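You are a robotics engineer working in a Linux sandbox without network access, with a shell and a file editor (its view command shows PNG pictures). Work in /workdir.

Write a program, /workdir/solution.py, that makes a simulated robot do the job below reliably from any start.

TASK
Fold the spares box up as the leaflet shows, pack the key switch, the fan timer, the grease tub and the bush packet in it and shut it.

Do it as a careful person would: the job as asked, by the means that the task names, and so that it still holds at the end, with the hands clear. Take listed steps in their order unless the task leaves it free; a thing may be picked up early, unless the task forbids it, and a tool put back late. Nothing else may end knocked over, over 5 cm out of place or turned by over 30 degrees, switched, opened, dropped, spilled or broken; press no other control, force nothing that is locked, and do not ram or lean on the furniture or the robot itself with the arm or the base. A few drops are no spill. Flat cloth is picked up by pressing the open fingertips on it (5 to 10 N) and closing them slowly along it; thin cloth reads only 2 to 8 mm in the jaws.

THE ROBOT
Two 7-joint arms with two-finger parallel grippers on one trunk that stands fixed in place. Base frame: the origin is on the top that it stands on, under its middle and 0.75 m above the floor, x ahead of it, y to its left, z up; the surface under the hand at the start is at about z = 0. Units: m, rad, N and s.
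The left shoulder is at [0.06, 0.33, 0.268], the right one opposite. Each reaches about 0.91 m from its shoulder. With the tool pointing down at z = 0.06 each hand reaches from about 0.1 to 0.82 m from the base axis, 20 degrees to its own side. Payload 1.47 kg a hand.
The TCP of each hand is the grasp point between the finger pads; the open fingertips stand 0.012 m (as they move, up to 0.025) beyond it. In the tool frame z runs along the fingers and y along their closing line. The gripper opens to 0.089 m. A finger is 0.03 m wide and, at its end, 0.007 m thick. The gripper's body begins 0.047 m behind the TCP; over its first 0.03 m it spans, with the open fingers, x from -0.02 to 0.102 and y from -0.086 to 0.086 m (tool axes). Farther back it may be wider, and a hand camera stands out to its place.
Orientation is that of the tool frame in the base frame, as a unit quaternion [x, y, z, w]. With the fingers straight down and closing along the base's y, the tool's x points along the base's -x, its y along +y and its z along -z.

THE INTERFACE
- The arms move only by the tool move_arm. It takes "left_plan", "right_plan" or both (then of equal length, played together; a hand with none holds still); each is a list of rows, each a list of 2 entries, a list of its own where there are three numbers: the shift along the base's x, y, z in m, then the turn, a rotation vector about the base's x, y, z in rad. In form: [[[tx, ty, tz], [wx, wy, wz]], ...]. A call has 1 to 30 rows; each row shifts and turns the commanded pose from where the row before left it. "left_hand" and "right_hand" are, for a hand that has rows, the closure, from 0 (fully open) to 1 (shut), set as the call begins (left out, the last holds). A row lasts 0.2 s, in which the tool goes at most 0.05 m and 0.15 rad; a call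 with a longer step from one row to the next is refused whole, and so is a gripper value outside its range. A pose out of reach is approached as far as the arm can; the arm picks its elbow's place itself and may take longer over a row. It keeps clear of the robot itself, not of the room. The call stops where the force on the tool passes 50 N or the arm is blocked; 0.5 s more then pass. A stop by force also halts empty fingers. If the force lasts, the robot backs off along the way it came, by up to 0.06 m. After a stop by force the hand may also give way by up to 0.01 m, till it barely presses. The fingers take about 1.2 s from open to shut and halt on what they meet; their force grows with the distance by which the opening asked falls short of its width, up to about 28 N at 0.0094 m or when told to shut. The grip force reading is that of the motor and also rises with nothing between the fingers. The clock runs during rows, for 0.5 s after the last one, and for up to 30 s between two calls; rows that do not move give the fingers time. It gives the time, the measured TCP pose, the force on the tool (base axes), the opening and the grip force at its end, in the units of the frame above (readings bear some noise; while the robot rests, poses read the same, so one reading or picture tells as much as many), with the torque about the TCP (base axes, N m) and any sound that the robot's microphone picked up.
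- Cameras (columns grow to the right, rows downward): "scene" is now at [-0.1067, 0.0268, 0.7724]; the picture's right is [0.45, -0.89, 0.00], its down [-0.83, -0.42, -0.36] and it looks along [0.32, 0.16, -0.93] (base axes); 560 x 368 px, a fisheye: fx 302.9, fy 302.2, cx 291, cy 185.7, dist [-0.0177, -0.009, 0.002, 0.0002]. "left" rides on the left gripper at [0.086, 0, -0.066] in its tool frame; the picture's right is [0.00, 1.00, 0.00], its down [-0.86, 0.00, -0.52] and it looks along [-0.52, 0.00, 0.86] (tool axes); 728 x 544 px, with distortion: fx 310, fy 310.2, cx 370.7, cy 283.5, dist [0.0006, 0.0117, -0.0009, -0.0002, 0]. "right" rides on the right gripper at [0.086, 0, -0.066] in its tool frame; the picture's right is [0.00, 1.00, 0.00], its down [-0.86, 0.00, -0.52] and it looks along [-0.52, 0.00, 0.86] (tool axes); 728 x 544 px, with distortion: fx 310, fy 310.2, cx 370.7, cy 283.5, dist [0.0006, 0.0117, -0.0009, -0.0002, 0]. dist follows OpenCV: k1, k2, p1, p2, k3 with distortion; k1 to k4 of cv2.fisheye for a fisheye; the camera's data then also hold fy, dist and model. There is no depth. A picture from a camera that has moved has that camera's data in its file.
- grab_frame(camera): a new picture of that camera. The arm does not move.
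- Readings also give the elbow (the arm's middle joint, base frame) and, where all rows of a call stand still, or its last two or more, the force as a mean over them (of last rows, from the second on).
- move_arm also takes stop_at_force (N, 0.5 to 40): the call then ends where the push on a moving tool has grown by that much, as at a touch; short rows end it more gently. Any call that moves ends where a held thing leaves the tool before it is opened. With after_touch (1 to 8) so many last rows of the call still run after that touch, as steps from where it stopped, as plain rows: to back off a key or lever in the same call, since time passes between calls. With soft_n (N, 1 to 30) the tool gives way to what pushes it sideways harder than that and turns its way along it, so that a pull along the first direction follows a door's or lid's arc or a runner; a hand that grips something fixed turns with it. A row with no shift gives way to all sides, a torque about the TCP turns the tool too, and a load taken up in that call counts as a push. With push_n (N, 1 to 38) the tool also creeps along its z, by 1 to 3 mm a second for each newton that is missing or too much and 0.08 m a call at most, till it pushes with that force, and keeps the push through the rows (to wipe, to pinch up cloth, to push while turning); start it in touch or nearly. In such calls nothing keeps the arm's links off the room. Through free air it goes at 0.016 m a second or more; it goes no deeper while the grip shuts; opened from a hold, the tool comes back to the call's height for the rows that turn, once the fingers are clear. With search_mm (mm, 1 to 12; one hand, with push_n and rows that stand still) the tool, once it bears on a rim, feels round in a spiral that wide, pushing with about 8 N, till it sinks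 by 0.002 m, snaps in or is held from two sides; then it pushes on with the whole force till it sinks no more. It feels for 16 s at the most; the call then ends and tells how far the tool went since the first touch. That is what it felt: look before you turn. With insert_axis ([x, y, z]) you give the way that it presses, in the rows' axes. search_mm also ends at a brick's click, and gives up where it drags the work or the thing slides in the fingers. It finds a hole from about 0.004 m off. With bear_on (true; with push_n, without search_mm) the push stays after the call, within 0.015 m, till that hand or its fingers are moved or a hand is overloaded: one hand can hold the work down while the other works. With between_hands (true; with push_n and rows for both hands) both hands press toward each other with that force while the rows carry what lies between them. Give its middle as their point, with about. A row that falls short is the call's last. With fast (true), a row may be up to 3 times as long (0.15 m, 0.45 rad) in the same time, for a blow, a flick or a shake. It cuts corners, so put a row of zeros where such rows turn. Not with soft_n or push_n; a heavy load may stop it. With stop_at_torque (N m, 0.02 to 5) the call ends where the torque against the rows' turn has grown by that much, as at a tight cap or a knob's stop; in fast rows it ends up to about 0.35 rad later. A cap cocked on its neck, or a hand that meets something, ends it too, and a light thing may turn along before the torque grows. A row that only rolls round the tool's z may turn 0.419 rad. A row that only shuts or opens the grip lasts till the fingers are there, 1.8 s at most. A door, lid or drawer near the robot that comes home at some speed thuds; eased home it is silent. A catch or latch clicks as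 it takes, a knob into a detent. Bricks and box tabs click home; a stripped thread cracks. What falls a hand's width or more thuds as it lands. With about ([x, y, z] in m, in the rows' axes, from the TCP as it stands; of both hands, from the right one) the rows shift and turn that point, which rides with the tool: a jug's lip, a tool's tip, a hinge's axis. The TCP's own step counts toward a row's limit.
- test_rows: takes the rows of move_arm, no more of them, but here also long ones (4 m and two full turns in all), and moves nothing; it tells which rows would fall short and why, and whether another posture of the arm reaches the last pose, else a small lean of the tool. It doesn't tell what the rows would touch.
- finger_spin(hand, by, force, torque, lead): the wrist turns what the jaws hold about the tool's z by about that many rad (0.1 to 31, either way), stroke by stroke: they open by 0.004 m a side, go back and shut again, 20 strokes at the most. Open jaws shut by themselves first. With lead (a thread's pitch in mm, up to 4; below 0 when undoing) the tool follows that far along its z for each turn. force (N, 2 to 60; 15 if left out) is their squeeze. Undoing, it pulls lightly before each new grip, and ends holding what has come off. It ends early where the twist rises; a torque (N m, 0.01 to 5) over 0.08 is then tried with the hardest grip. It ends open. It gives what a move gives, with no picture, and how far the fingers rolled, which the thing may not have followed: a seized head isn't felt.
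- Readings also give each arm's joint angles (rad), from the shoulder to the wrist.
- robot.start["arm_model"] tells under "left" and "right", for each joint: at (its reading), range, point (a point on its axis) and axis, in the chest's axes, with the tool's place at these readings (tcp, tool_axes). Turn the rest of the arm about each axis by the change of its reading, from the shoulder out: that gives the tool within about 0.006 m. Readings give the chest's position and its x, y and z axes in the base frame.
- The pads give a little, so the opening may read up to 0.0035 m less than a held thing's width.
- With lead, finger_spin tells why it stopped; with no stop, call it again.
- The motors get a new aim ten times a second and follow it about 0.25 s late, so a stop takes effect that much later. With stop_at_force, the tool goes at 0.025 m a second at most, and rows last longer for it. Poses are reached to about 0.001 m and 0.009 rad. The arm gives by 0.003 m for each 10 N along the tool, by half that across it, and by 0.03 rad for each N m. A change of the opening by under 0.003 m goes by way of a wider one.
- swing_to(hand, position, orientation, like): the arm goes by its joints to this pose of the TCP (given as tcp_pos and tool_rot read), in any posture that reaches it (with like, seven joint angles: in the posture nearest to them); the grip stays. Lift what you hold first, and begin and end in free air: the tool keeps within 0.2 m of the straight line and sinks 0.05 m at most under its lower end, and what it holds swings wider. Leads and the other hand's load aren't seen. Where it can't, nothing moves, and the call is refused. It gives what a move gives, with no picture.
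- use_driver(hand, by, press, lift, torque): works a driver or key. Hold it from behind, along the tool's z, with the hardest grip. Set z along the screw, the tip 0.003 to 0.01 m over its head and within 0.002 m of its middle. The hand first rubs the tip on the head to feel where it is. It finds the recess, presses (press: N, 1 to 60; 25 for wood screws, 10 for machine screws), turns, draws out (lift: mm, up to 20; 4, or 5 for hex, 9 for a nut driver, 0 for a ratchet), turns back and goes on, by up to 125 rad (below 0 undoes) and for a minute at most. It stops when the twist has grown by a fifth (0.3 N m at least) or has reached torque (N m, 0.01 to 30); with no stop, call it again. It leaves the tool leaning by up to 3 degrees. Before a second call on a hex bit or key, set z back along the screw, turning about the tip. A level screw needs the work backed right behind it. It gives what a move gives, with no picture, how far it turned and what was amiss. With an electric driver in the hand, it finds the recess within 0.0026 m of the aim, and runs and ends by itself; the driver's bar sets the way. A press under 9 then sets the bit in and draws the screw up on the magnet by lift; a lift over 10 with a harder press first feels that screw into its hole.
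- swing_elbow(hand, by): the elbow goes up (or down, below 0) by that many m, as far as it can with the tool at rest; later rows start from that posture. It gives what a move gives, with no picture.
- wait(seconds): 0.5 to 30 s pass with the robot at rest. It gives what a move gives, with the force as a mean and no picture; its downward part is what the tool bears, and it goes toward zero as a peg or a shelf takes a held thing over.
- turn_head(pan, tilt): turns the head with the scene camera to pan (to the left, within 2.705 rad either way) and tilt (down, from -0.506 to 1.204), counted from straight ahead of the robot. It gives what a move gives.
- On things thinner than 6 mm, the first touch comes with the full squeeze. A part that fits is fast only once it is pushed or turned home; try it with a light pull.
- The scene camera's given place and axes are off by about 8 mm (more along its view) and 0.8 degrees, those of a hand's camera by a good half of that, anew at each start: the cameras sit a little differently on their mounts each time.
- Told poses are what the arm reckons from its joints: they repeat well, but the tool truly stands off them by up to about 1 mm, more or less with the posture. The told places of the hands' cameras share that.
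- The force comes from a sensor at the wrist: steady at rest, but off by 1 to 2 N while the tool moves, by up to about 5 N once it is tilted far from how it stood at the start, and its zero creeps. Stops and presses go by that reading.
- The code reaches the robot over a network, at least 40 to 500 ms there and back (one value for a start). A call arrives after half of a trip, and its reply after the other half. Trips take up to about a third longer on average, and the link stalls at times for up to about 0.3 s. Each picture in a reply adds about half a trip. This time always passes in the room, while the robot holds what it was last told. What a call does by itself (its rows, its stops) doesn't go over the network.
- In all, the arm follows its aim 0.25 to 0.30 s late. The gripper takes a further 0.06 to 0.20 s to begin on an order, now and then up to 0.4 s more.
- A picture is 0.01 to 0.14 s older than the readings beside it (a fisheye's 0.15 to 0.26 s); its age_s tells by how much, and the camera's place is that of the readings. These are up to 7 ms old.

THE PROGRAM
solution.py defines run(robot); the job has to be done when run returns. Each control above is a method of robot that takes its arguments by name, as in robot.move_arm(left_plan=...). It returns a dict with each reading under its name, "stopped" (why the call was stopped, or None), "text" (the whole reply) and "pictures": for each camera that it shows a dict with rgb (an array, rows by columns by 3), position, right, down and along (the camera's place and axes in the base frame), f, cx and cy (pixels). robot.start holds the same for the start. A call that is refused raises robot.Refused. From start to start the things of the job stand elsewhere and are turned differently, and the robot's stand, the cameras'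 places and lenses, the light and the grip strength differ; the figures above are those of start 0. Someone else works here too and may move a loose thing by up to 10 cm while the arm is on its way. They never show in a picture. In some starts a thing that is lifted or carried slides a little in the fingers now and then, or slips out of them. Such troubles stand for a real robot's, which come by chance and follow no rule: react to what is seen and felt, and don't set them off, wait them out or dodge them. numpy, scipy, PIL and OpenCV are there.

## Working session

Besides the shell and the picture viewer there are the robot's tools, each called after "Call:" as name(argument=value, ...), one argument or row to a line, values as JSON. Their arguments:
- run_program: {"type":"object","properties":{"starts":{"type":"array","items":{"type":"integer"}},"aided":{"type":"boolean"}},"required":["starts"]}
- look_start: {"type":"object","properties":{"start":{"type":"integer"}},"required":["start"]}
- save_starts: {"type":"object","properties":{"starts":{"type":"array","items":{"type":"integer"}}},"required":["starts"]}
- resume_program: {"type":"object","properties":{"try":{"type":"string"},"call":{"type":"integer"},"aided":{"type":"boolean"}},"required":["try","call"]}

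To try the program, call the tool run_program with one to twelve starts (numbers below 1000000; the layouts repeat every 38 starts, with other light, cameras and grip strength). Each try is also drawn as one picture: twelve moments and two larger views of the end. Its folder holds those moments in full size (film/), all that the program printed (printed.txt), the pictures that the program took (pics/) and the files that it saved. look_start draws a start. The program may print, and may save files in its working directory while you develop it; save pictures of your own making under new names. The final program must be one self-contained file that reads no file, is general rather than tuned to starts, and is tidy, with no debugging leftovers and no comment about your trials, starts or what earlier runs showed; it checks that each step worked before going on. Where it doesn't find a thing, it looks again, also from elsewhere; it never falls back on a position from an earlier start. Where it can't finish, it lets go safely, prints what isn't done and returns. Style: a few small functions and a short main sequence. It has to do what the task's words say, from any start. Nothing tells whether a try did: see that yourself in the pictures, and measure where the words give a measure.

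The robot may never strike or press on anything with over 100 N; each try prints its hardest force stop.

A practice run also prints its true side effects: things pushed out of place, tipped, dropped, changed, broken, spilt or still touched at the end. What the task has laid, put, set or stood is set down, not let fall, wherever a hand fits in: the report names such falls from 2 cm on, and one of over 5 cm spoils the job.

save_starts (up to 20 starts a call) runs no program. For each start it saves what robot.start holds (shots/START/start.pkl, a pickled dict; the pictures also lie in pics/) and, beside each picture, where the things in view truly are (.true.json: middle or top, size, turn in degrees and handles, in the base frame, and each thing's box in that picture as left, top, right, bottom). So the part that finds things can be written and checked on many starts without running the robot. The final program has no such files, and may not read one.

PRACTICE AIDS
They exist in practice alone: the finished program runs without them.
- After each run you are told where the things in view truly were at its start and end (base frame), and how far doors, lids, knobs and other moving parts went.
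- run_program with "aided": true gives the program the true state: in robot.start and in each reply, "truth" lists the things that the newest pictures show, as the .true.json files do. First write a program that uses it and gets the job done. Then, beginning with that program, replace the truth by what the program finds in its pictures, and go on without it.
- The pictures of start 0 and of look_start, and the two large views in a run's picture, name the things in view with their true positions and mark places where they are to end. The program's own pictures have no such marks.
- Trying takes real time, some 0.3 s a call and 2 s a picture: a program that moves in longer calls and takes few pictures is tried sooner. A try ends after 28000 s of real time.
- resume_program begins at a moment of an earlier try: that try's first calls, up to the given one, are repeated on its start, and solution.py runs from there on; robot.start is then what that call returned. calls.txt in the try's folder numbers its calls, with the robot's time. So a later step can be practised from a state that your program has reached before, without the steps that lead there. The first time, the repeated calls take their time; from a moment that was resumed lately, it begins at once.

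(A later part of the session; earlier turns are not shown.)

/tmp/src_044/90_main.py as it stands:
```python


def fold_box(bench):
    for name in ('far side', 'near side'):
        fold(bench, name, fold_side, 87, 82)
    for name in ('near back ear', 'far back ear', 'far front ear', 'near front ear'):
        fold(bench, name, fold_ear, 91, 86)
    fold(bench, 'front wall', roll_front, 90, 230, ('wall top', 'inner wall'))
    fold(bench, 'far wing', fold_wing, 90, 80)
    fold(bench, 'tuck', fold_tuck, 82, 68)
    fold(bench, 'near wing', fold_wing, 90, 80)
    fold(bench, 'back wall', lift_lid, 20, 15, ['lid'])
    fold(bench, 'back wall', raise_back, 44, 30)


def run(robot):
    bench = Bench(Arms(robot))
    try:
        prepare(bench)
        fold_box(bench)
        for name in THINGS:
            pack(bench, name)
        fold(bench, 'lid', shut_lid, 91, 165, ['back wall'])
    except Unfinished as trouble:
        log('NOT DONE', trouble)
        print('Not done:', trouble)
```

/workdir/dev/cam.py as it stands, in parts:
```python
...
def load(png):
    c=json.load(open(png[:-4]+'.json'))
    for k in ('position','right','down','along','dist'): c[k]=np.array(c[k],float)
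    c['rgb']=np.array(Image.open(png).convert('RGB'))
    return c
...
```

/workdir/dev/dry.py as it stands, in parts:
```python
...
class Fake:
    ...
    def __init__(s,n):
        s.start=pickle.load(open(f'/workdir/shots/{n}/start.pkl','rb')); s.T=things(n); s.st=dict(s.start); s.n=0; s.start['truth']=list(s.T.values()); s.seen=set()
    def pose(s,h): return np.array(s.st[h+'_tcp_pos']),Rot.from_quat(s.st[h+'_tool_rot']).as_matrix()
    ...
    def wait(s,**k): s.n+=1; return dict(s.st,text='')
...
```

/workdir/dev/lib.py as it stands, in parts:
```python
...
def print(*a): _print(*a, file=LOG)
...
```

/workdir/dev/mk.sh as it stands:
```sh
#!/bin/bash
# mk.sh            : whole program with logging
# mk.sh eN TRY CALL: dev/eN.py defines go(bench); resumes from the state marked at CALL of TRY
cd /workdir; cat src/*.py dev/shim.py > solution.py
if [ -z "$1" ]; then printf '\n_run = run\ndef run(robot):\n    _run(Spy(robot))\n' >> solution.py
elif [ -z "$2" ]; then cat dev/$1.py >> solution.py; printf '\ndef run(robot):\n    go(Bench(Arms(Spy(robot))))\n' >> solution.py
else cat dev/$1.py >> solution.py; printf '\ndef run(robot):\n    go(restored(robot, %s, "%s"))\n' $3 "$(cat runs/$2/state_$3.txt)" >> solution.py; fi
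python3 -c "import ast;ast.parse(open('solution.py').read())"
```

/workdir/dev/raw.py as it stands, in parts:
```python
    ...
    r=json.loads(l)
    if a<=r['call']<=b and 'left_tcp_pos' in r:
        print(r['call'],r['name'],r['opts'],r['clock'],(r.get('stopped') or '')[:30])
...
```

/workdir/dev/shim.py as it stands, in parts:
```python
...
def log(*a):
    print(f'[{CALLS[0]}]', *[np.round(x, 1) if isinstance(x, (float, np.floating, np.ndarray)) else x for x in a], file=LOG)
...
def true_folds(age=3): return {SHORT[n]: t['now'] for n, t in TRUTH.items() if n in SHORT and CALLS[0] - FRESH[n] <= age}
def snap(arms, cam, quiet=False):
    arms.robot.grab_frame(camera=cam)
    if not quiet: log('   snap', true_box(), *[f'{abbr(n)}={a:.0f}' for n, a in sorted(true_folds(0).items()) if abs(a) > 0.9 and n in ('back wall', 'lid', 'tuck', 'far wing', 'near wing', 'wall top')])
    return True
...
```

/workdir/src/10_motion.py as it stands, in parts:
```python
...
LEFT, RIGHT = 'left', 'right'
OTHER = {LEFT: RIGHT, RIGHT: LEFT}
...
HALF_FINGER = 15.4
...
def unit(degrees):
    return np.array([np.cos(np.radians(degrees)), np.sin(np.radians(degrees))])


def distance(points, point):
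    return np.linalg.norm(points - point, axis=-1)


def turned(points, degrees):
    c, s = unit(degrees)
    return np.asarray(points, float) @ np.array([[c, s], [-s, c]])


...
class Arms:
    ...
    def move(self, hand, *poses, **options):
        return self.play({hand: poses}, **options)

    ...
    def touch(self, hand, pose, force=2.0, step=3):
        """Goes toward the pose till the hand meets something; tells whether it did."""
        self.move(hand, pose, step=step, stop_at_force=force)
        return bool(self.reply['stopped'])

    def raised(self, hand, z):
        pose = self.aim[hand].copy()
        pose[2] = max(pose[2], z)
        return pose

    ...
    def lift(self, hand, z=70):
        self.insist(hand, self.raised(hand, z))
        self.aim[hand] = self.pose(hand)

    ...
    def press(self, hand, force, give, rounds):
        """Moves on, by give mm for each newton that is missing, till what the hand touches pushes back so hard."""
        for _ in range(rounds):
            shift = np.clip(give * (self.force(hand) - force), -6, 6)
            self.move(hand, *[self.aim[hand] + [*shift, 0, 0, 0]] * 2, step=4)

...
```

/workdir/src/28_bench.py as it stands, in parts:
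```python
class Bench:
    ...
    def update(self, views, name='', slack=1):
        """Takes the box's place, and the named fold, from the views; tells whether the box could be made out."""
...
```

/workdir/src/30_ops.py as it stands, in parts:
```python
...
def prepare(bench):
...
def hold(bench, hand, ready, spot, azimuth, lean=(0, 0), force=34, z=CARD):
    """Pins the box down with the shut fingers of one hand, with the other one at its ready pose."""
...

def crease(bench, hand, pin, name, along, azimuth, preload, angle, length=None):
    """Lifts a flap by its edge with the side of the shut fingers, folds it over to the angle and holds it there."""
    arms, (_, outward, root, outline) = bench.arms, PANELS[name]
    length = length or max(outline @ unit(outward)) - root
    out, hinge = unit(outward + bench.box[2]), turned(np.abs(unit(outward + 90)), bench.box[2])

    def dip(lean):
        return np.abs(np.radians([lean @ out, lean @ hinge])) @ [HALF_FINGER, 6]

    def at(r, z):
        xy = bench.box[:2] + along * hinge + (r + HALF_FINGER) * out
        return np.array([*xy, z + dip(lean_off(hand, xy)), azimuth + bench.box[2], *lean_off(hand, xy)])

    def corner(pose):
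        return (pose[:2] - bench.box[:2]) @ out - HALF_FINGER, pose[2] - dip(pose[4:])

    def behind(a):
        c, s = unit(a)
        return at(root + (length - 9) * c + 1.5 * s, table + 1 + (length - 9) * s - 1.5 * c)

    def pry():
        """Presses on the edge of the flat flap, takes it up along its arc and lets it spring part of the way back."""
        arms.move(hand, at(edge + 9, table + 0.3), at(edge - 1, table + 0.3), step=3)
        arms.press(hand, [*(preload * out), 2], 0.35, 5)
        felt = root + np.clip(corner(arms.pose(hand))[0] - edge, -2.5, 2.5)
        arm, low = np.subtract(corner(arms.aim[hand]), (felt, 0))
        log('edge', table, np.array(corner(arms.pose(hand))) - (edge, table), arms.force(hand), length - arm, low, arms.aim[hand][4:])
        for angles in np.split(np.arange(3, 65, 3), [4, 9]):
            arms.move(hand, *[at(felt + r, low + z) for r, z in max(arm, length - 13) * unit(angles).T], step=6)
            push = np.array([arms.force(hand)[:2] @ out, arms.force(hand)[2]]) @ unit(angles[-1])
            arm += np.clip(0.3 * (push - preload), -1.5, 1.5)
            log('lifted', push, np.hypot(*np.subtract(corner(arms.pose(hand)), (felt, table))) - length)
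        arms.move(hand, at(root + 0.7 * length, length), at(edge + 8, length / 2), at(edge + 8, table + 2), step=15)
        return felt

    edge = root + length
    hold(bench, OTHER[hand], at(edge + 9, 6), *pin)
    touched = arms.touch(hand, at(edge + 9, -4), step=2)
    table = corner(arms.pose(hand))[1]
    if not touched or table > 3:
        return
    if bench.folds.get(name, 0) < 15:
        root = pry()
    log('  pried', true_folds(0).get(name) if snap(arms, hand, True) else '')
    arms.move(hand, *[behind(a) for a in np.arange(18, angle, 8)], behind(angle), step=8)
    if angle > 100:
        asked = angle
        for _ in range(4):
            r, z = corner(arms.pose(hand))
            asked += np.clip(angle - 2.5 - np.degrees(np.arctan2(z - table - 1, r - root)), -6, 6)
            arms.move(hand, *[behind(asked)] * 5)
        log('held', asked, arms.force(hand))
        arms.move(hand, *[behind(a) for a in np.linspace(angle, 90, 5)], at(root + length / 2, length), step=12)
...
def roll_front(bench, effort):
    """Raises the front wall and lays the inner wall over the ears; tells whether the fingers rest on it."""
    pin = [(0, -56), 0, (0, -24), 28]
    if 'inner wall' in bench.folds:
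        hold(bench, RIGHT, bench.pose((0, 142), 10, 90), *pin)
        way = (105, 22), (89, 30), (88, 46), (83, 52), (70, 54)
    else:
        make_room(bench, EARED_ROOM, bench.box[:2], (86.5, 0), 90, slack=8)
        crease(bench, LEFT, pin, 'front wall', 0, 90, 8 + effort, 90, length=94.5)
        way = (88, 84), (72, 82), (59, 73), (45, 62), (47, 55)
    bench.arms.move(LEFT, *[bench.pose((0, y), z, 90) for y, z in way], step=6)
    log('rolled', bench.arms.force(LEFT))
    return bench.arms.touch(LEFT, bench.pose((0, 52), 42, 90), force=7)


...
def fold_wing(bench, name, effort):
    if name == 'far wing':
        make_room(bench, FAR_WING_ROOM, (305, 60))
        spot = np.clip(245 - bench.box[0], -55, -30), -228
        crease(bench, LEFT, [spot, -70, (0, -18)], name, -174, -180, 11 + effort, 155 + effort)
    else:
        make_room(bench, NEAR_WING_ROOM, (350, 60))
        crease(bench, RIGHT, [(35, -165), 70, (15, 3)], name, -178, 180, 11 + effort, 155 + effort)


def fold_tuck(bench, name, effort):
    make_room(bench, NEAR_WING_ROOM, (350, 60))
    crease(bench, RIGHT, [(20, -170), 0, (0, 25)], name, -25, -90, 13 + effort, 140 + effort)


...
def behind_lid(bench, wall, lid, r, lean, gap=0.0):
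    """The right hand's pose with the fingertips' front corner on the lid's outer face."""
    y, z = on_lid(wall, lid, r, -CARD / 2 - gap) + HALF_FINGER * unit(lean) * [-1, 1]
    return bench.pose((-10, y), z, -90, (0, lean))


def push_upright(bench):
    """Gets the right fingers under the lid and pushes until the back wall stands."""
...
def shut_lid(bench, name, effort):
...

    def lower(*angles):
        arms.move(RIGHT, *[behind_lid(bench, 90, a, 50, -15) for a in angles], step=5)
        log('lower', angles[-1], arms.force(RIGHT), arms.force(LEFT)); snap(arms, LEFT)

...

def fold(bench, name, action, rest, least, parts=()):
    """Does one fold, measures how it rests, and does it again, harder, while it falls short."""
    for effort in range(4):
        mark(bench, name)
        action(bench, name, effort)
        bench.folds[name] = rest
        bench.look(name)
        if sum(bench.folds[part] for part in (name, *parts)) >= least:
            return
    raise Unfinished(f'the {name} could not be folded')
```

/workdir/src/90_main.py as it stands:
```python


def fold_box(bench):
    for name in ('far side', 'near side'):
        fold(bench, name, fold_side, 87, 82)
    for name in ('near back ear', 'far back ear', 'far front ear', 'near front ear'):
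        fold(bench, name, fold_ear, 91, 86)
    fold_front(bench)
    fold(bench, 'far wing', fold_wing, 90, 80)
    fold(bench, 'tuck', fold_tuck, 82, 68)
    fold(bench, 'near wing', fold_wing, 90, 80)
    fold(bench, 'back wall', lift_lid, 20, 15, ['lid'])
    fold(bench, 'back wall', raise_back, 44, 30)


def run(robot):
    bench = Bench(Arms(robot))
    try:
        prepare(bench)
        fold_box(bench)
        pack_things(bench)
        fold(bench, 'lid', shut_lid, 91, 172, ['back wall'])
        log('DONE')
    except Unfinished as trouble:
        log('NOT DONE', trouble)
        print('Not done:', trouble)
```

```bash
cd /workdir && ls runs/045_start5/ runs/045_start5/film; ls runs/045_start5/pics | tail -30 | tr '\n' ' '; cat runs/045_start5/printed.txt | tail -40 | cut -c1-300; python3 - <<'E'
import json
for l in open('/workdir/runs/045_start5/raw.txt'):
    r=json.loads(l)
    if r['call']==535:
        for t in r['truth']: print(json.dumps(t)[:420])
E
```

```text
runs/045_start5/:
calls.txt
film
film.png
log.txt
pics
printed.txt
raw.txt
solution.py
state_104.txt
state_133.txt
state_162.txt
state_173.txt
state_184.txt
state_195.txt
state_206.txt
state_217.txt
state_263.txt
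state_301.txt
state_339.txt
state_368.txt
state_389.txt
state_408.txt
state_428.txt
state_449.txt
state_467.txt
state_489.txt
state_514.txt
state_543.txt
state_572.txt

runs/045_start5/film:
00_0s.png
01_33s.png
02_75s.png
03_112s.png
04_170s.png
05_238s.png
06_343s.png
07_483s.png
08_672s.png
09_795s.png
10_928s.png
11_1071s.png
588_left.json 588_left.png 596_left.json 596_left.png 597_right.json 597_right.png 609_left.json 609_left.png 611_left.json 611_left.png 615_left.json 615_left.png 618_left.json 618_left.png 625_left.json 625_left.png 626_right.json 626_right.png 639_left.json 639_left.png 641_left.json 641_left.png 645_left.json 645_left.png 648_left.json 648_left.png 655_left.json 655_left.png 656_right.json 656_right.png {"name": "spares box", "centre": [0.36, -0.087, 0.001], "size": [0.173, 0.143, 0.003], "yaw": 179.0, "tilt": 0, "foot_top_z": [0.0, 0.003]}
{"name": "key switch", "centre": [0.3, -0.097, 0.017], "size": [0.084, 0.026, 0.028], "yaw": -91.0, "tilt": 0, "foot_top_z": [0.003, 0.031]}
{"name": "spares box inside", "top": [0.36, -0.089, 0.003], "size": [0.146, 0.106], "yaw": 179.0}
{"name": "fan timer", "centre": [0.351, -0.127, 0.019], "size": [0.044, 0.044, 0.032], "yaw": -175.0, "tilt": 0, "foot_top_z": [0.003, 0.035]}
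{"name": "grease tub", "centre": [0.356, -0.07, 0.017], "size": [0.046, 0.046, 0.028], "yaw": -155.0, "tilt": 0, "foot_top_z": [0.003, 0.031]}
{"name": "bush packet", "centre": [0.412, -0.104, 0.014], "size": [0.056, 0.036, 0.022], "yaw": -92.0, "tilt": 0, "foot_top_z": [0.003, 0.025]}
{"name": "spares box lid flap", "centre": [0.361, -0.028, 0.06], "handles": [[0.361, -0.028, 0.049]], "moves": "turns", "axis": [-1.0, 0.03, 0.0], "pivot": [0.361, -0.029, 0.078], "now": 101.8, "shut_open": [90.0, 0.0]}
{"name": "spares box lid", "centre": [0.36, -0.093, 0.062], "moves": "turns", "axis": [-1.0, 0.03, 0.0], "pivot": [0.358, -0.158, 0.046], "now": 75.3, "shut_open": [90.0, 0.0]}
{"name": "spares box wall top", "centre": [0.362, -0.019, 0.047], "moves": "turns", "axis": [1.0, -0.03, 0.0], "pivot": [0.362, -0.015, 0.047], "now": 87.5, "shut_open": [90.0, 0.0]}
{"name": "spares box left front ear", "centre": [0.42, -0.02, 0.024], "handles": [[0.398, -0.019, 0.016]], "moves": "turns", "axis": [0.02, 0.0, 1.0], "pivot": [0.449, -0.021, 0.025], "now": 89.6, "shut_open": [90.0, 0.0]}
{"name": "spares box front wall", "centre": [0.362, -0.015, 0.024], "moves": "turns", "axis": [1.0, -0.03, 0.0], "pivot": [0.362, -0.015, 0.002], "now": 89.3, "shut_open": [90.0, 0.0]}
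{"name": "spares box back wall", "centre": [0.358, -0.158, 0.024], "moves": "turns", "axis": [-1.0, 0.03, 0.0], "pivot": [0.358, -0.159, 0.001], "now": 90.8, "shut_open": [90.0, 0.0]}
{"name": "spares box inner wall", "centre": [0.362, -0.022, 0.025], "handles": [[0.362, -0.023, 0.011]], "moves": "turns", "axis": [1.0, -0.03, 0.0], "pivot": [0.362, -0.022, 0.047], "now": 91.6, "shut_open": [90.0, 0.0]}
{"name": "spares box right back ear", "centre": [0.297, -0.152, 0.024], "handles": [[0.316, -0.151, 0.02]], "moves": "turns", "axis": [-0.02, 0.0, 1.0], "pivot": [0.271, -0.153, 0.025], "now": 94.6, "shut_open": [90.0, 0.0]}
{"name": "spares box left back ear", "centre": [0.42, -0.154, 0.024], "handles": [[0.401, -0.152, 0.015]], "moves": "turns", "axis": [-0.02, 0.0, -1.0], "pivot": [0.445, -0.157, 0.025], "now": 95.8, "shut_open": [90.0, 0.0]}
{"name": "spares box right lid wing", "centre": [0.278, -0.084, 0.047], "handles": [[0.278, -0.072, 0.037]], "moves": "turns", "axis": [-0.03, -0.97, -0.24], "pivot": [0.278, -0.091, 0.063], "now": 89.4, "shut_open": [90.0, 0.0]}
```

```bash
cd /workdir && cp -r src /tmp/src_045 && for n in "far side" "near side" "far wing" "tuck" "near wing"; do echo "## $n"; for d in runs/045_*; do awk -v n="== $n" 'index($0,"=="){f=index($0,n)>0} f && /lifted|pried/{ $1=""; $2=""; printf "%s |", $0} END{print ""}' $d/log.txt; done | head -7 | cut -c1-150; done; grep -h heard runs/036*/raw.txt | head -3 | cut -c1-100; python3 - <<'E'
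import json,glob
def show(run,a,b):
    for l in open(glob.glob(f'/workdir/runs/{run}*/raw.txt')[0]):
        r=json.loads(l)
        if a<=r['call']<=b and r.get('truth'):
            print(r['call'], r.get('clock'), {t['name'][11:]:t['now'] for t in r['truth'] if 'now' in t and any(k in t['name'] for k in ('lid','back'))})
show('045_start5',564,601)
show('045_start13',535,660)
E
```

```text
## far side
  10.0 -0.5 |  9.7 -0.6 |  10.5 0.5 |  21.6 |
  9.4 -1.1 |  8.6 -1.8 |  11.4 -0.8 |  20.4 |
  9.5 -0.6 |  8.9 -0.6 |  11.6 0.2 |  22.1 |
  9.2 -0.8 |  8.8 -1.1 |  10.5 -0.2 |  20.1 |
  9.1 -0.8 |  8.9 -1.3 |  11.0 -0.2 |  21.3 |
  10.6 -0.3 |  10.5 -0.5 |  11.6 0.2 |  22.5 |
  10.4 -0.3 |  9.9 -0.7 |  12.5 0.2 |  22.1 |
## near side
  7.5 -1.3 |  9.5 -2.3 |  19.4 -0.9 |  23.0 |
  8.0 -1.2 |  9.4 -2.0 |  21.6 -1.7 |  22.6 |
  7.0 -2.1 |  9.9 -2.3 |  5.6 -4.3 |  27.1 |
  7.3 -1.1 |  9.0 -1.4 |  21.3 -1.1 |  22.1 |
  8.3 -0.3 |  8.4 -1.0 |  20.1 -0.9 |  23.5 |
  8.2 -0.9 |  9.2 -1.0 |  20.9 -0.9 |  22.9 |
  8.6 -0.5 |  9.4 -0.8 |  20.2 -0.6 |  25.2 |
## far wing

  10.1 -0.4 |  9.6 -0.7 |  12.9 -0.2 |  19.6 |
  9.6 -0.8 |  8.8 -1.2 |  9.9 -0.3 |  17.2 |
  9.7 -0.2 |  10.3 -0.5 |  13.3 0.2 |  20.7 |
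  10.1 -0.4 |  9.4 -1.1 |  10.0 -0.3 |  18.1 |
  10.0 -0.6 |  9.3 -0.6 |  10.9 0.2 |  19.6 |

## tuck

  10.1 -0.2 |  12.5 -0.1 |  3.1 -4.6 |  30.9 |
  10.0 0.0 |  15.1 0.0 |  16.1 0.9 |  27.3 |
  11.9 -0.1 |  12.9 -0.1 |  20.3 1.0 |  26.7 |
  15.1 1.5 |  15.7 1.8 |  13.5 1.6 |  28.0 |
  11.3 0.1 |  13.6 -0.4 |  17.2 0.8 |  26.5 |

## near wing

  8.1 -1.2 |  7.6 -1.8 |  17.5 -1.7 |  18.9 |
  5.7 -1.2 |  7.8 -2.3 |  19.1 -2.6 |  16.4 |
  8.2 -0.8 |  7.4 -1.3 |  0.5 -6.2 |  15.9 |
  8.3 -0.5 |  7.7 -1.0 |  21.6 -1.6 |  18.0 |
  6.7 -1.0 |  9.0 -1.7 |  19.4 -1.3 |  19.8 |

564 None {'lid': 87.6, 'lid flap': 90.2, 'back wall': 86.8, 'right back ear': 89.3, 'left back ear': 89.4, 'right lid wing': 88.7}
565 1014.8 {'lid': 87.8, 'back wall': 86.7, 'right back ear': 89.3, 'left back ear': 89.4, 'right lid wing': 88.7, 'lid flap': 90.1}
566 1016.5 {'lid': 95.3, 'back wall': 87.4, 'right back ear': 89.4, 'left back ear': 89.4, 'right lid wing': 88.5}
567 1020.1 {'lid': 70.8, 'back wall': 84.0, 'lid flap': 83.8, 'right lid wing': 88.5, 'right back ear': 89.1, 'left back ear': 89.2, 'left lid wing': 88.4}
568 1022.4 {'lid flap': 83.8, 'lid': 56.3, 'left lid wing': 88.4, 'right lid wing': 88.5, 'back wall': 52.5}
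569 1023.3 {'lid flap': 83.8, 'lid': 56.3, 'left lid wing': 88.4, 'right lid wing': 88.5, 'back wall': 52.5}
570 1024.8 {'lid flap': 83.8, 'lid': 56.3, 'left lid wing': 88.4, 'right lid wing': 88.5, 'back wall': 52.5}
571 None {'lid flap': 83.8, 'lid': 56.3, 'left lid wing': 88.4, 'right lid wing': 88.5, 'back wall': 52.5}
572 None {'lid flap': 83.8, 'lid': 56.3, 'left lid wing': 88.4, 'right lid wing': 88.5, 'back wall': 52.5}
573 1034.9 {'lid flap': 83.8, 'left lid wing': 88.4, 'lid': 56.3}
574 1035.8 {'lid flap': 83.8, 'left lid wing': 88.4, 'lid': 56.3}
575 1036.9 {'lid flap': 83.8, 'left lid wing': 88.4, 'lid': 56.3}
576 1038.0 {'lid flap': 83.8, 'left lid wing': 88.4, 'lid': 56.3}
577 1039.1 {'lid flap': 83.8, 'left lid wing': 88.4, 'lid': 56.3}
578 1040.1 {'lid flap': 83.8, 'left lid wing': 88.4, 'lid': 56.3}
579 1041.4 {'lid flap': 83.8, 'left lid wing': 88.4, 'lid': 56.3}
580 1042.5 {'lid': 56.3, 'lid flap': 83.8, 'right lid wing': 88.5, 'left lid wing': 88.4}
581 1044.2 {'lid flap': 83.8, 'lid': 56.3, 'right lid wing': 88.4, 'left lid wing': 88.4}
582 1047.0 {'lid': 56.3, 'back wall': 52.5, 'right lid wing': 88.4, 'right back ear': 88.4}
583 1049.3 {'lid': 61.3, 'right lid wing': 88.4, 'lid flap': 83.8, 'back wall': 64.3, 'right back ear': 88.6}
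584 None {'lid': 61.3, 'right lid wing': 88.4, 'lid flap': 83.8, 'back wall': 64.3, 'right back ear': 88.6}
585 1051.8 {'lid': 62.7, 'lid flap': 83.8, 'back wall': 83.6, 'right lid wing': 87.3, 'right back ear': 104.6}
586 None {'lid': 62.8, 'lid flap': 83.8, 'back wall': 83.7, 'right lid wing': 87.3, 'right back ear': 104.5}
587 1052.8 {'lid': 63.3, 'lid flap': 83.8, 'back wall': 84.1, 'right back ear': 97.2, 'right lid wing': 87.3, 'left back ear': 106.0}
588 1054.5 {'lid': 64.9, 'lid flap': 83.8, 'back wall': 83.5, 'right back ear': 91.7, 'right lid wing': 87.3, 'left back ear': 96.6}
589 1055.5 {'lid': 70.1, 'lid flap': 83.8, 'back wall': 83.8, 'right back ear': 89.1, 'right lid wing': 87.4, 'left back ear': 89.3}
590 None {'lid': 70.1, 'lid flap': 83.8, 'back wall': 83.8, 'right back ear': 89.1, 'right lid wing': 87.4, 'left back ear': 89.3}
591 1057.4 {'lid': 69.8, 'lid flap': 89.3, 'back wall': 83.7, 'right back ear': 89.1, 'right lid wing': 87.4, 'left back ear': 89.3}
592 1058.9 {'lid flap': 96.9, 'lid': 82.5, 'back wall': 86.2, 'right back ear': 89.3, 'right lid wing': 87.5, 'left back ear': 89.3}
593 None {'lid flap': 96.9, 'lid': 82.5, 'back wall': 86.3, 'right back ear': 89.3, 'right lid wing': 87.5, 'left back ear': 89.3}
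594 1060.1 {'lid': 86.1, 'back wall': 86.5, 'right back ear': 89.3, 'right lid wing': 87.5, 'lid flap': 90.8, 'left back ear': 89.3}
595 1061.8 {'lid': 95.1, 'back wall': 87.3, 'right back ear': 89.4, 'left back ear': 89.4, 'right lid wing': 87.6}
596 1065.4 {'lid': 95.1, 'back wall': 87.3, 'right back ear': 89.4, 'left back ear': 89.4, 'right lid wing': 87.6, 'lid flap': 84.5}
597 1067.7 {'lid': 95.1, 'lid flap': 84.5, 'back wall': 87.3, 'right lid wing': 87.6, 'left lid wing': 87.7}
598 1068.7 {'lid': 95.1, 'lid flap': 84.5, 'back wall': 87.3, 'right lid wing': 87.6, 'left lid wing': 87.7}
599 1070.1 {'lid': 95.1, 'lid flap': 84.5, 'back wall': 87.3, 'right lid wing': 87.6, 'left lid wing': 87.7}
600 None {'lid': 95.1, 'lid flap': 84.5, 'back wall': 87.3, 'right lid wing': 87.6, 'left lid wing': 87.7}
601 None {'lid': 95.1, 'lid flap': 84.5, 'back wall': 87.3, 'right lid wing': 87.6, 'left lid wing': 87.7}
535 960.5 {'lid flap': 76.9, 'lid': 7.4, 'left lid wing': 90.8, 'right lid wing': 89.9, 'back wall': 42.5, 'left back ear': 95.7, 'right back ear': 88.5}
536 961.9 {'lid flap': 76.9, 'lid': 7.4, 'left lid wing': 90.8, 'right lid wing': 89.9, 'back wall': 42.5, 'left back ear': 95.7, 'right back ear': 88.5}
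537 962.8 {'lid flap': 76.9, 'lid': 7.4, 'left lid wing': 90.8, 'right lid wing': 89.9, 'back wall': 42.5, 'left back ear': 95.7, 'right back ear': 88.5}
538 967.1 {'left back ear': 95.7, 'back wall': 42.5, 'left lid wing': 90.8, 'right back ear': 88.5, 'lid': 7.4}
539 970.8 {'left back ear': 95.7, 'back wall': 42.5, 'right back ear': 88.5}
540 972.6 {'left back ear': 95.7, 'back wall': 42.5, 'right back ear': 88.5}
541 974.3 {'lid flap': 76.9, 'left lid wing': 90.8, 'lid': 7.3, 'left back ear': 95.7, 'right lid wing': 89.9}
542 977.5 {'lid flap': 76.9, 'lid': 7.3, 'right lid wing': 89.9, 'left lid wing': 90.8, 'back wall': 42.3}
543 978.3 {'lid flap': 76.9, 'lid': 7.3, 'right lid wing': 89.9, 'left lid wing': 90.8, 'back wall': 42.3}
544 979.9 {'lid flap': 76.9, 'lid': 7.3, 'right lid wing': 89.9, 'left lid wing': 90.8, 'back wall': 42.3}
545 981.2 {'lid flap': 76.9, 'lid': 7.3, 'right lid wing': 89.9, 'left lid wing': 90.8, 'back wall': 42.3}
546 None {'lid flap': 76.9, 'lid': 7.3, 'right lid wing': 89.9, 'left lid wing': 90.8, 'back wall': 42.3}
547 None {'lid flap': 76.9, 'lid': 7.3, 'right lid wing': 89.9, 'left lid wing': 90.8, 'back wall': 42.3}
548 985.4 {'lid flap': 76.9, 'left back ear': 95.7, 'back wall': 42.3}
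549 986.3 {'lid flap': 76.9, 'left back ear': 95.7, 'back wall': 42.3}
550 987.3 {'lid flap': 76.9, 'left back ear': 95.7, 'back wall': 42.3}
551 988.4 {'lid flap': 76.9, 'left back ear': 95.7, 'back wall': 42.3}
552 989.4 {'lid flap': 76.9, 'left back ear': 95.7, 'back wall': 42.3}
553 990.4 {'lid flap': 76.9, 'left back ear': 95.7, 'back wall': 42.3}
554 991.7 {'lid flap': 76.9, 'left back ear': 95.7, 'back wall': 42.3}
555 992.9 {'lid flap': 76.9, 'lid': 7.3, 'right lid wing': 89.9}
556 994.8 {'lid flap': 76.9, 'lid': 7.3, 'right lid wing': 89.8, 'left lid wing': 90.8}
557 998.1 {'lid': 8.8, 'lid flap': 76.9, 'right lid wing': 89.8, 'back wall': 61.2, 'left lid wing': 90.8}
558 1000.3 {'lid': 20.4, 'back wall': 90.6, 'right lid wing': 89.8, 'lid flap': 76.9, 'right back ear': 90.5}
559 None {'lid': 20.3, 'back wall': 90.6, 'right lid wing': 89.8, 'lid flap': 76.9, 'right back ear': 90.5}
560 1002.8 {'lid': 55.4, 'lid flap': 76.9, 'back wall': 90.8, 'right back ear': 93.9, 'right lid wing': 89.8, 'left lid wing': 90.8}
561 None {'lid': 55.4, 'lid flap': 76.9, 'back wall': 90.8, 'right back ear': 93.9, 'right lid wing': 89.8, 'left lid wing': 90.8}
562 1003.8 {'lid': 55.6, 'lid flap': 76.9, 'back wall': 90.7, 'right back ear': 93.9, 'right lid wing': 89.8, 'left back ear': 95.7}
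563 1005.3 {'lid': 55.8, 'lid flap': 76.9, 'back wall': 90.7, 'right back ear': 93.9, 'right lid wing': 89.8, 'left back ear': 95.7}
564 1006.4 {'lid': 62.2, 'lid flap': 76.9, 'back wall': 90.7, 'right back ear': 93.9, 'right lid wing': 89.8, 'left back ear': 95.7}
565 None {'lid': 62.2, 'lid flap': 76.9, 'back wall': 90.7, 'right back ear': 93.9, 'right lid wing': 89.8, 'left back ear': 95.7}
566 1008.2 {'lid': 60.8, 'lid flap': 92.6, 'back wall': 90.7, 'right back ear': 92.6, 'right lid wing': 89.8, 'left lid wing': 90.8}
567 1009.7 {'lid flap': 100.1, 'lid': 75.3, 'back wall': 90.8, 'right back ear': 93.4, 'right lid wing': 89.8, 'left back ear': 95.7}
568 None {'lid flap': 100.1, 'lid': 75.3, 'back wall': 90.8, 'right back ear': 93.5, 'right lid wing': 89.8, 'left back ear': 95.7}
569 1011.0 {'lid': 78.3, 'back wall': 90.7, 'right back ear': 93.6, 'lid flap': 97.1, 'right lid wing': 89.8, 'left back ear': 95.7}
570 1012.7 {'lid': 88.8, 'back wall': 90.4, 'right back ear': 89.9, 'left back ear': 95.3, 'right lid wing': 89.8, 'lid flap': 91.3}
571 1016.4 {'lid': 71.0, 'back wall': 84.2, 'lid flap': 82.2, 'right lid wing': 89.8, 'right back ear': 89.1, 'left back ear': 89.8, 'left lid wing': 90.8}
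572 1018.6 {'lid flap': 82.2, 'lid': 50.0, 'right lid wing': 89.8, 'left lid wing': 90.8, 'back wall': 51.7}
573 1019.5 {'lid flap': 82.2, 'lid': 50.0, 'left lid wing': 90.8, 'right lid wing': 89.8, 'back wall': 51.7}
574 None {'lid flap': 82.2, 'lid': 50.0, 'left lid wing': 90.8, 'right lid wing': 89.8, 'back wall': 51.7}
575 None {'lid flap': 82.2, 'lid': 50.0, 'left lid wing': 90.8, 'right lid wing': 89.8, 'back wall': 51.7}
576 1028.4 {'lid flap': 82.2, 'lid': 50.0, 'right lid wing': 89.8, 'left lid wing': 90.8, 'back wall': 51.7, 'right back ear': 88.1}
577 1029.5 {'lid flap': 82.2, 'lid': 50.0, 'right lid wing': 89.8, 'left lid wing': 90.8, 'back wall': 51.7}
578 1035.8 {'lid flap': 82.2, 'right lid wing': 89.8, 'lid': 50.0, 'left lid wing': 90.8}
579 1041.2 {'lid flap': 82.2, 'right lid wing': 89.8, 'lid': 50.0, 'left lid wing': 90.8}
580 None {'lid flap': 82.2, 'right lid wing': 89.8, 'lid': 50.0, 'left lid wing': 90.8}
581 None {'lid flap': 82.2, 'right lid wing': 89.8, 'lid': 50.0, 'left lid wing': 90.8}
582 1046.0 {'lid flap': 82.2, 'right lid wing': 89.8, 'lid': 50.0, 'left lid wing': 90.8}
583 1046.8 {'lid flap': 82.2, 'right lid wing': 89.8, 'lid': 50.0, 'left lid wing': 90.8}
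584 1048.3 {'lid flap': 82.2, 'right lid wing': 89.8, 'lid': 50.0, 'left lid wing': 90.8}
585 None {'lid flap': 82.2, 'right lid wing': 89.8, 'lid': 50.0, 'left lid wing': 90.8}
586 None {'lid flap': 82.2, 'right lid wing': 89.8, 'lid': 50.0, 'left lid wing': 90.8}
587 None {'lid flap': 82.2, 'right lid wing': 89.8, 'lid': 50.0, 'left lid wing': 90.8}
588 1052.5 {'lid flap': 82.2, 'right lid wing': 89.8, 'lid': 50.0, 'left lid wing': 90.8, 'right back ear': 88.1, 'back wall': 51.7, 'left back ear': 89.1}
589 1053.4 {'lid flap': 82.2, 'right lid wing': 89.8, 'lid': 50.0, 'left lid wing': 90.8, 'right back ear': 88.1, 'back wall': 51.7, 'left back ear': 89.1}
590 1054.8 {'lid flap': 82.2, 'right lid wing': 89.8, 'lid': 50.0, 'left lid wing': 90.8, 'right back ear': 88.1, 'back wall': 51.7, 'left back ear': 89.1}
591 1056.7 {'lid flap': 82.2, 'right lid wing': 89.8, 'lid': 50.0, 'left lid wing': 90.8, 'right back ear': 88.1, 'back wall': 51.7, 'left back ear': 89.1}
592 None {'lid flap': 82.2, 'right lid wing': 89.8, 'lid': 50.0, 'back wall': 51.7}
593 None {'lid flap': 82.2, 'right lid wing': 89.8, 'lid': 50.0, 'back wall': 51.7}
594 1061.1 {'lid flap': 82.2, 'lid': 50.0, 'right lid wing': 89.8, 'back wall': 51.7}
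595 1061.9 {'lid flap': 82.2, 'lid': 50.0, 'right lid wing': 89.8, 'back wall': 51.7}
596 None {'lid flap': 82.2, 'lid': 50.0, 'left lid wing': 90.8, 'right lid wing': 89.8, 'back wall': 51.7, 'left back ear': 89.1}
597 None {'lid flap': 82.2, 'lid': 50.0, 'left lid wing': 90.8, 'right lid wing': 89.8, 'back wall': 51.7, 'left back ear': 89.1}
598 1072.6 {'lid flap': 82.2, 'lid': 50.0, 'left lid wing': 90.8, 'left back ear': 89.1, 'right lid wing': 89.8}
599 1073.5 {'lid flap': 82.2, 'lid': 50.0, 'left lid wing': 90.8, 'left back ear': 89.1, 'right lid wing': 89.8}
600 1074.5 {'lid flap': 82.2, 'lid': 50.0, 'left back ear': 89.1, 'left lid wing': 90.8, 'back wall': 51.7}
601 1075.5 {'lid flap': 82.2, 'lid': 50.0, 'left back ear': 89.1, 'left lid wing': 90.8, 'back wall': 51.7}
602 1076.6 {'lid flap': 82.2, 'lid': 49.9, 'left back ear': 89.1, 'left lid wing': 90.8, 'back wall': 51.7}
603 1077.7 {'lid flap': 82.2, 'lid': 49.9, 'left back ear': 89.1, 'left lid wing': 90.8, 'back wall': 51.7}
604 1078.9 {'lid flap': 82.2, 'lid': 49.9, 'left back ear': 89.1, 'left lid wing': 90.8, 'back wall': 51.7}
605 1080.0 {'lid': 49.9, 'lid flap': 82.2, 'right lid wing': 89.8, 'left lid wing': 90.8, 'left back ear': 89.1}
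606 1081.6 {'lid flap': 82.2, 'lid': 49.9, 'right lid wing': 89.8, 'left lid wing': 90.8, 'back wall': 51.6}
607 1084.4 {'lid': 49.9, 'back wall': 51.6, 'right lid wing': 89.8, 'lid flap': 82.2, 'right back ear': 88.1, 'left lid wing': 90.8}
608 1086.8 {'lid': 57.6, 'right lid wing': 89.8, 'lid flap': 82.2, 'back wall': 68.1, 'right back ear': 88.1, 'left lid wing': 90.8}
609 None {'lid': 57.6, 'right lid wing': 89.8, 'lid flap': 82.2, 'back wall': 68.1, 'right back ear': 88.1, 'left lid wing': 90.8}
610 1089.2 {'lid': 66.0, 'lid flap': 82.2, 'back wall': 83.9, 'right lid wing': 89.0, 'right back ear': 89.1, 'left back ear': 96.8, 'left lid wing': 89.3}
611 None {'lid': 66.5, 'lid flap': 82.2, 'back wall': 83.8, 'right lid wing': 89.0, 'right back ear': 89.1, 'left back ear': 95.5, 'left lid wing': 89.3}
612 1090.3 {'lid': 66.5, 'lid flap': 82.2, 'back wall': 83.7, 'right lid wing': 89.0, 'right back ear': 89.1, 'left back ear': 94.7, 'left lid wing': 89.3}
613 1091.8 {'lid': 66.6, 'lid flap': 82.2, 'back wall': 83.7, 'right lid wing': 89.0, 'right back ear': 89.1, 'left back ear': 94.5, 'left lid wing': 89.3}
614 1092.8 {'lid': 71.2, 'lid flap': 82.2, 'back wall': 84.1, 'right back ear': 89.1, 'right lid wing': 89.0, 'left back ear': 89.8, 'left lid wing': 89.3}
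615 None {'lid': 71.2, 'lid flap': 82.2, 'back wall': 84.1, 'right lid wing': 89.0, 'left lid wing': 89.3}
616 1094.7 {'lid': 70.9, 'lid flap': 85.9, 'back wall': 84.0, 'right lid wing': 89.0, 'left lid wing': 89.3}
617 1096.2 {'lid': 85.6, 'lid flap': 91.0, 'back wall': 86.5, 'right lid wing': 89.0, 'left lid wing': 89.3}
618 None {'lid': 85.6, 'lid flap': 91.0, 'back wall': 86.5, 'right lid wing': 89.0, 'left lid wing': 89.3}
619 1097.4 {'lid': 85.6, 'back wall': 86.5, 'right lid wing': 89.0, 'lid flap': 90.9, 'left lid wing': 89.3}
620 1099.3 {'lid': 92.9, 'back wall': 89.0, 'right lid wing': 89.0, 'lid flap': 87.1, 'left lid wing': 89.3}
621 1103.0 {'lid': 92.1, 'back wall': 87.1, 'right lid wing': 89.0, 'lid flap': 87.3, 'left lid wing': 89.3}
622 1105.2 {'lid': 92.1, 'lid flap': 87.3, 'back wall': 87.1, 'right lid wing': 89.0, 'left lid wing': 89.3}
623 1106.1 {'lid': 92.1, 'lid flap': 87.3, 'back wall': 87.1, 'right lid wing': 89.0, 'left lid wing': 89.3}
624 None {'lid': 92.1, 'lid flap': 87.3, 'back wall': 87.1, 'right lid wing': 89.0, 'left lid wing': 89.3}
625 None {'lid': 92.1, 'lid flap': 87.3, 'back wall': 87.1, 'right lid wing': 89.0, 'left lid wing': 89.3}
```

```bash
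cd /workdir && python3 - <<'E'
import re
p='src/30_ops.py'; s=open(p).read()
old=s[s.index("    def pry():"):s.index("    arms.move(hand, *[behind(a) for a in np.arange(18, angle, 8)]")]
new='''    def pry():
        """Presses on the edge of the flat flap and takes it up along its arc; gives the hinge's felt distance."""
        arms.move(hand, at(edge + 9, table + 0.3), at(edge - 1, table + 0.3), step=3)
        arms.press(hand, [*(preload * out), 2], 0.35, 5)
        felt = root + np.clip(corner(arms.pose(hand))[0] - edge, -2.5, 2.5)
        arm, low = np.subtract(corner(arms.aim[hand]), (felt, 0))
        log('edge', table, np.array(corner(arms.pose(hand))) - (edge, table), arms.force(hand), length - arm, low, arms.aim[hand][4:])
        for angles in np.split(np.arange(3, 65, 3), [4, 7, 9, 10, 11, 12, 13, 15, 17] if curl else [4, 9]):
            way = np.maximum(arm - curl * np.minimum(angles / 42, 1) ** 2, length - 13) * unit(angles)
            arms.move(hand, *[at(felt + r, low + z) for r, z in way.T], step=6)
            force = np.array([arms.force(hand)[:2] @ out, arms.force(hand)[2]])
            arm += np.clip(0.3 * (force @ unit(angles[-1]) - preload), -1.5, 1.5)
            log('lifted', angles[-1], turned(force, -angles[-1]), np.hypot(*np.subtract(corner(arms.pose(hand)), (felt, table))) - length)
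            if angles[-1] < 55 and np.linalg.norm(force) < 2:
                felt = None
                break
        arms.move(hand, at(root + 0.7 * length, length), at(edge + 8, length / 2), at(edge + 8, table + 2), step=15)
        log('  pried', true_folds(0).get(name) if snap(arms, hand, True) else '')
        return felt

    edge = root + length
    hold(bench, OTHER[hand], at(edge + 9, 6), *pin)
    touched = arms.touch(hand, at(edge + 9, -4), step=2)
    table = corner(arms.pose(hand))[1]
    if not touched or table > 3:
        return
    if bench.folds.get(name, 0) < 15:
        root = pry() or pry() or root
'''
s=s.replace(old,new)
s=s.replace("def crease(bench, hand, pin, name, along, azimuth, preload, angle, length=None):","def crease(bench, hand, pin, name, along, azimuth, preload, angle, length=None, curl=0):")
s=s.replace("8 + effort, 90, length=94.5)","8 + effort, 90, length=94.5, curl=V['curl'])")
s=s.replace("155 + effort","V['wing'] + effort").replace("140 + effort","V['tuck'] + effort")
old=s[s.index("    def lower(*angles):"):s.index("def fold(bench, name, action")]
new='''    def lower(wall, *angles):
        arms.move(RIGHT, *[behind_lid(bench, wall, a, 50, -15) for a in angles], step=5)
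        log('lower', angles[-1], arms.force(RIGHT), arms.force(LEFT)); snap(arms, LEFT)

    def guide(y, z):
        return bench.pose((30, y + HALF_FINGER), z, 90, (5, 5))

    push_upright(bench)
    lower(90, 35, 48, 58)
    arms.lift(LEFT, 66)
    arms.move(LEFT, guide(82, 54), step=5)
    lower(88, 69)
    arms.move(LEFT, guide(59.5, 53), step=4)
    lower(88, 76, 83)
    arms.move(LEFT, guide(110, 80))
    lower(86, 90)
    arms.touch(RIGHT, behind_lid(bench, 86, 110, 50, -15), force=8)
    arms.press(RIGHT, [0, 0, 12], 0.2, 4)
    log('pressed', arms.force(RIGHT), arms.pose(RIGHT)[2]); snap(arms, LEFT)
    arms.move(RIGHT, *[arms.aim[RIGHT]] * 30)
    arms.move(RIGHT, arms.raised(RIGHT, 58), step=1)
    log('eased', arms.force(RIGHT), arms.pose(RIGHT)[2]); snap(arms, LEFT)
    bench.folds['back wall'] = 87


'''
s=s.replace(old,new)
open(p,'w').write(s)
import pickle
starts=[0,1,5,7,10,13,15,23,27,29,31,34]
var={}
for i,n in enumerate(starts):
    st=pickle.load(open(f'shots/{n}/start.pkl','rb'))
    var[tuple(np for np in st['left_tcp_pos'][:2])]=dict(wing=(148,142,136)[i%3],tuck=(140,130)[i//3%2],curl=(3.5,2.5)[i%2])
    print(n,var[tuple(st['left_tcp_pos'][:2])])
open('dev/e16.py','w').write(f'''VAR = {var}
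V = {{}}
def go(bench):
    p = bench.arms.reply['left_tcp_pos']
    V.update(VAR[min(VAR, key=lambda k: abs(k[0] - p[0]) + abs(k[1] - p[1]))]); log('== variant', *V.values())
    try:
        prepare(bench); fold_box(bench)
        fold(bench, 'lid', shut_lid, 94, 172, ['back wall']); log('DONE')
        bench.arms.robot.wait(seconds=20); snap(bench.arms, LEFT)
    except Unfinished as trouble:
        log('NOT DONE', trouble)
''')
p='src/90_main.py'; s=open(p).read()
s=s.replace("fold_wing, 90, 80","fold_wing, 81, 68").replace("fold_tuck, 82, 68","fold_tuck, 76, 62").replace("shut_lid, 91","shut_lid, 94")
open(p,'w').write(s)
E
bash dev/mk.sh e16
```

```text
0 {'wing': 148, 'tuck': 140, 'curl': 3.5}
1 {'wing': 142, 'tuck': 140, 'curl': 2.5}
5 {'wing': 136, 'tuck': 140, 'curl': 3.5}
7 {'wing': 148, 'tuck': 130, 'curl': 2.5}
10 {'wing': 142, 'tuck': 130, 'curl': 3.5}
13 {'wing': 136, 'tuck': 130, 'curl': 2.5}
15 {'wing': 148, 'tuck': 140, 'curl': 3.5}
23 {'wing': 142, 'tuck': 140, 'curl': 2.5}
27 {'wing': 136, 'tuck': 140, 'curl': 3.5}
29 {'wing': 148, 'tuck': 130, 'curl': 2.5}
31 {'wing': 142, 'tuck': 130, 'curl': 3.5}
34 {'wing': 136, 'tuck': 130, 'curl': 2.5}
```

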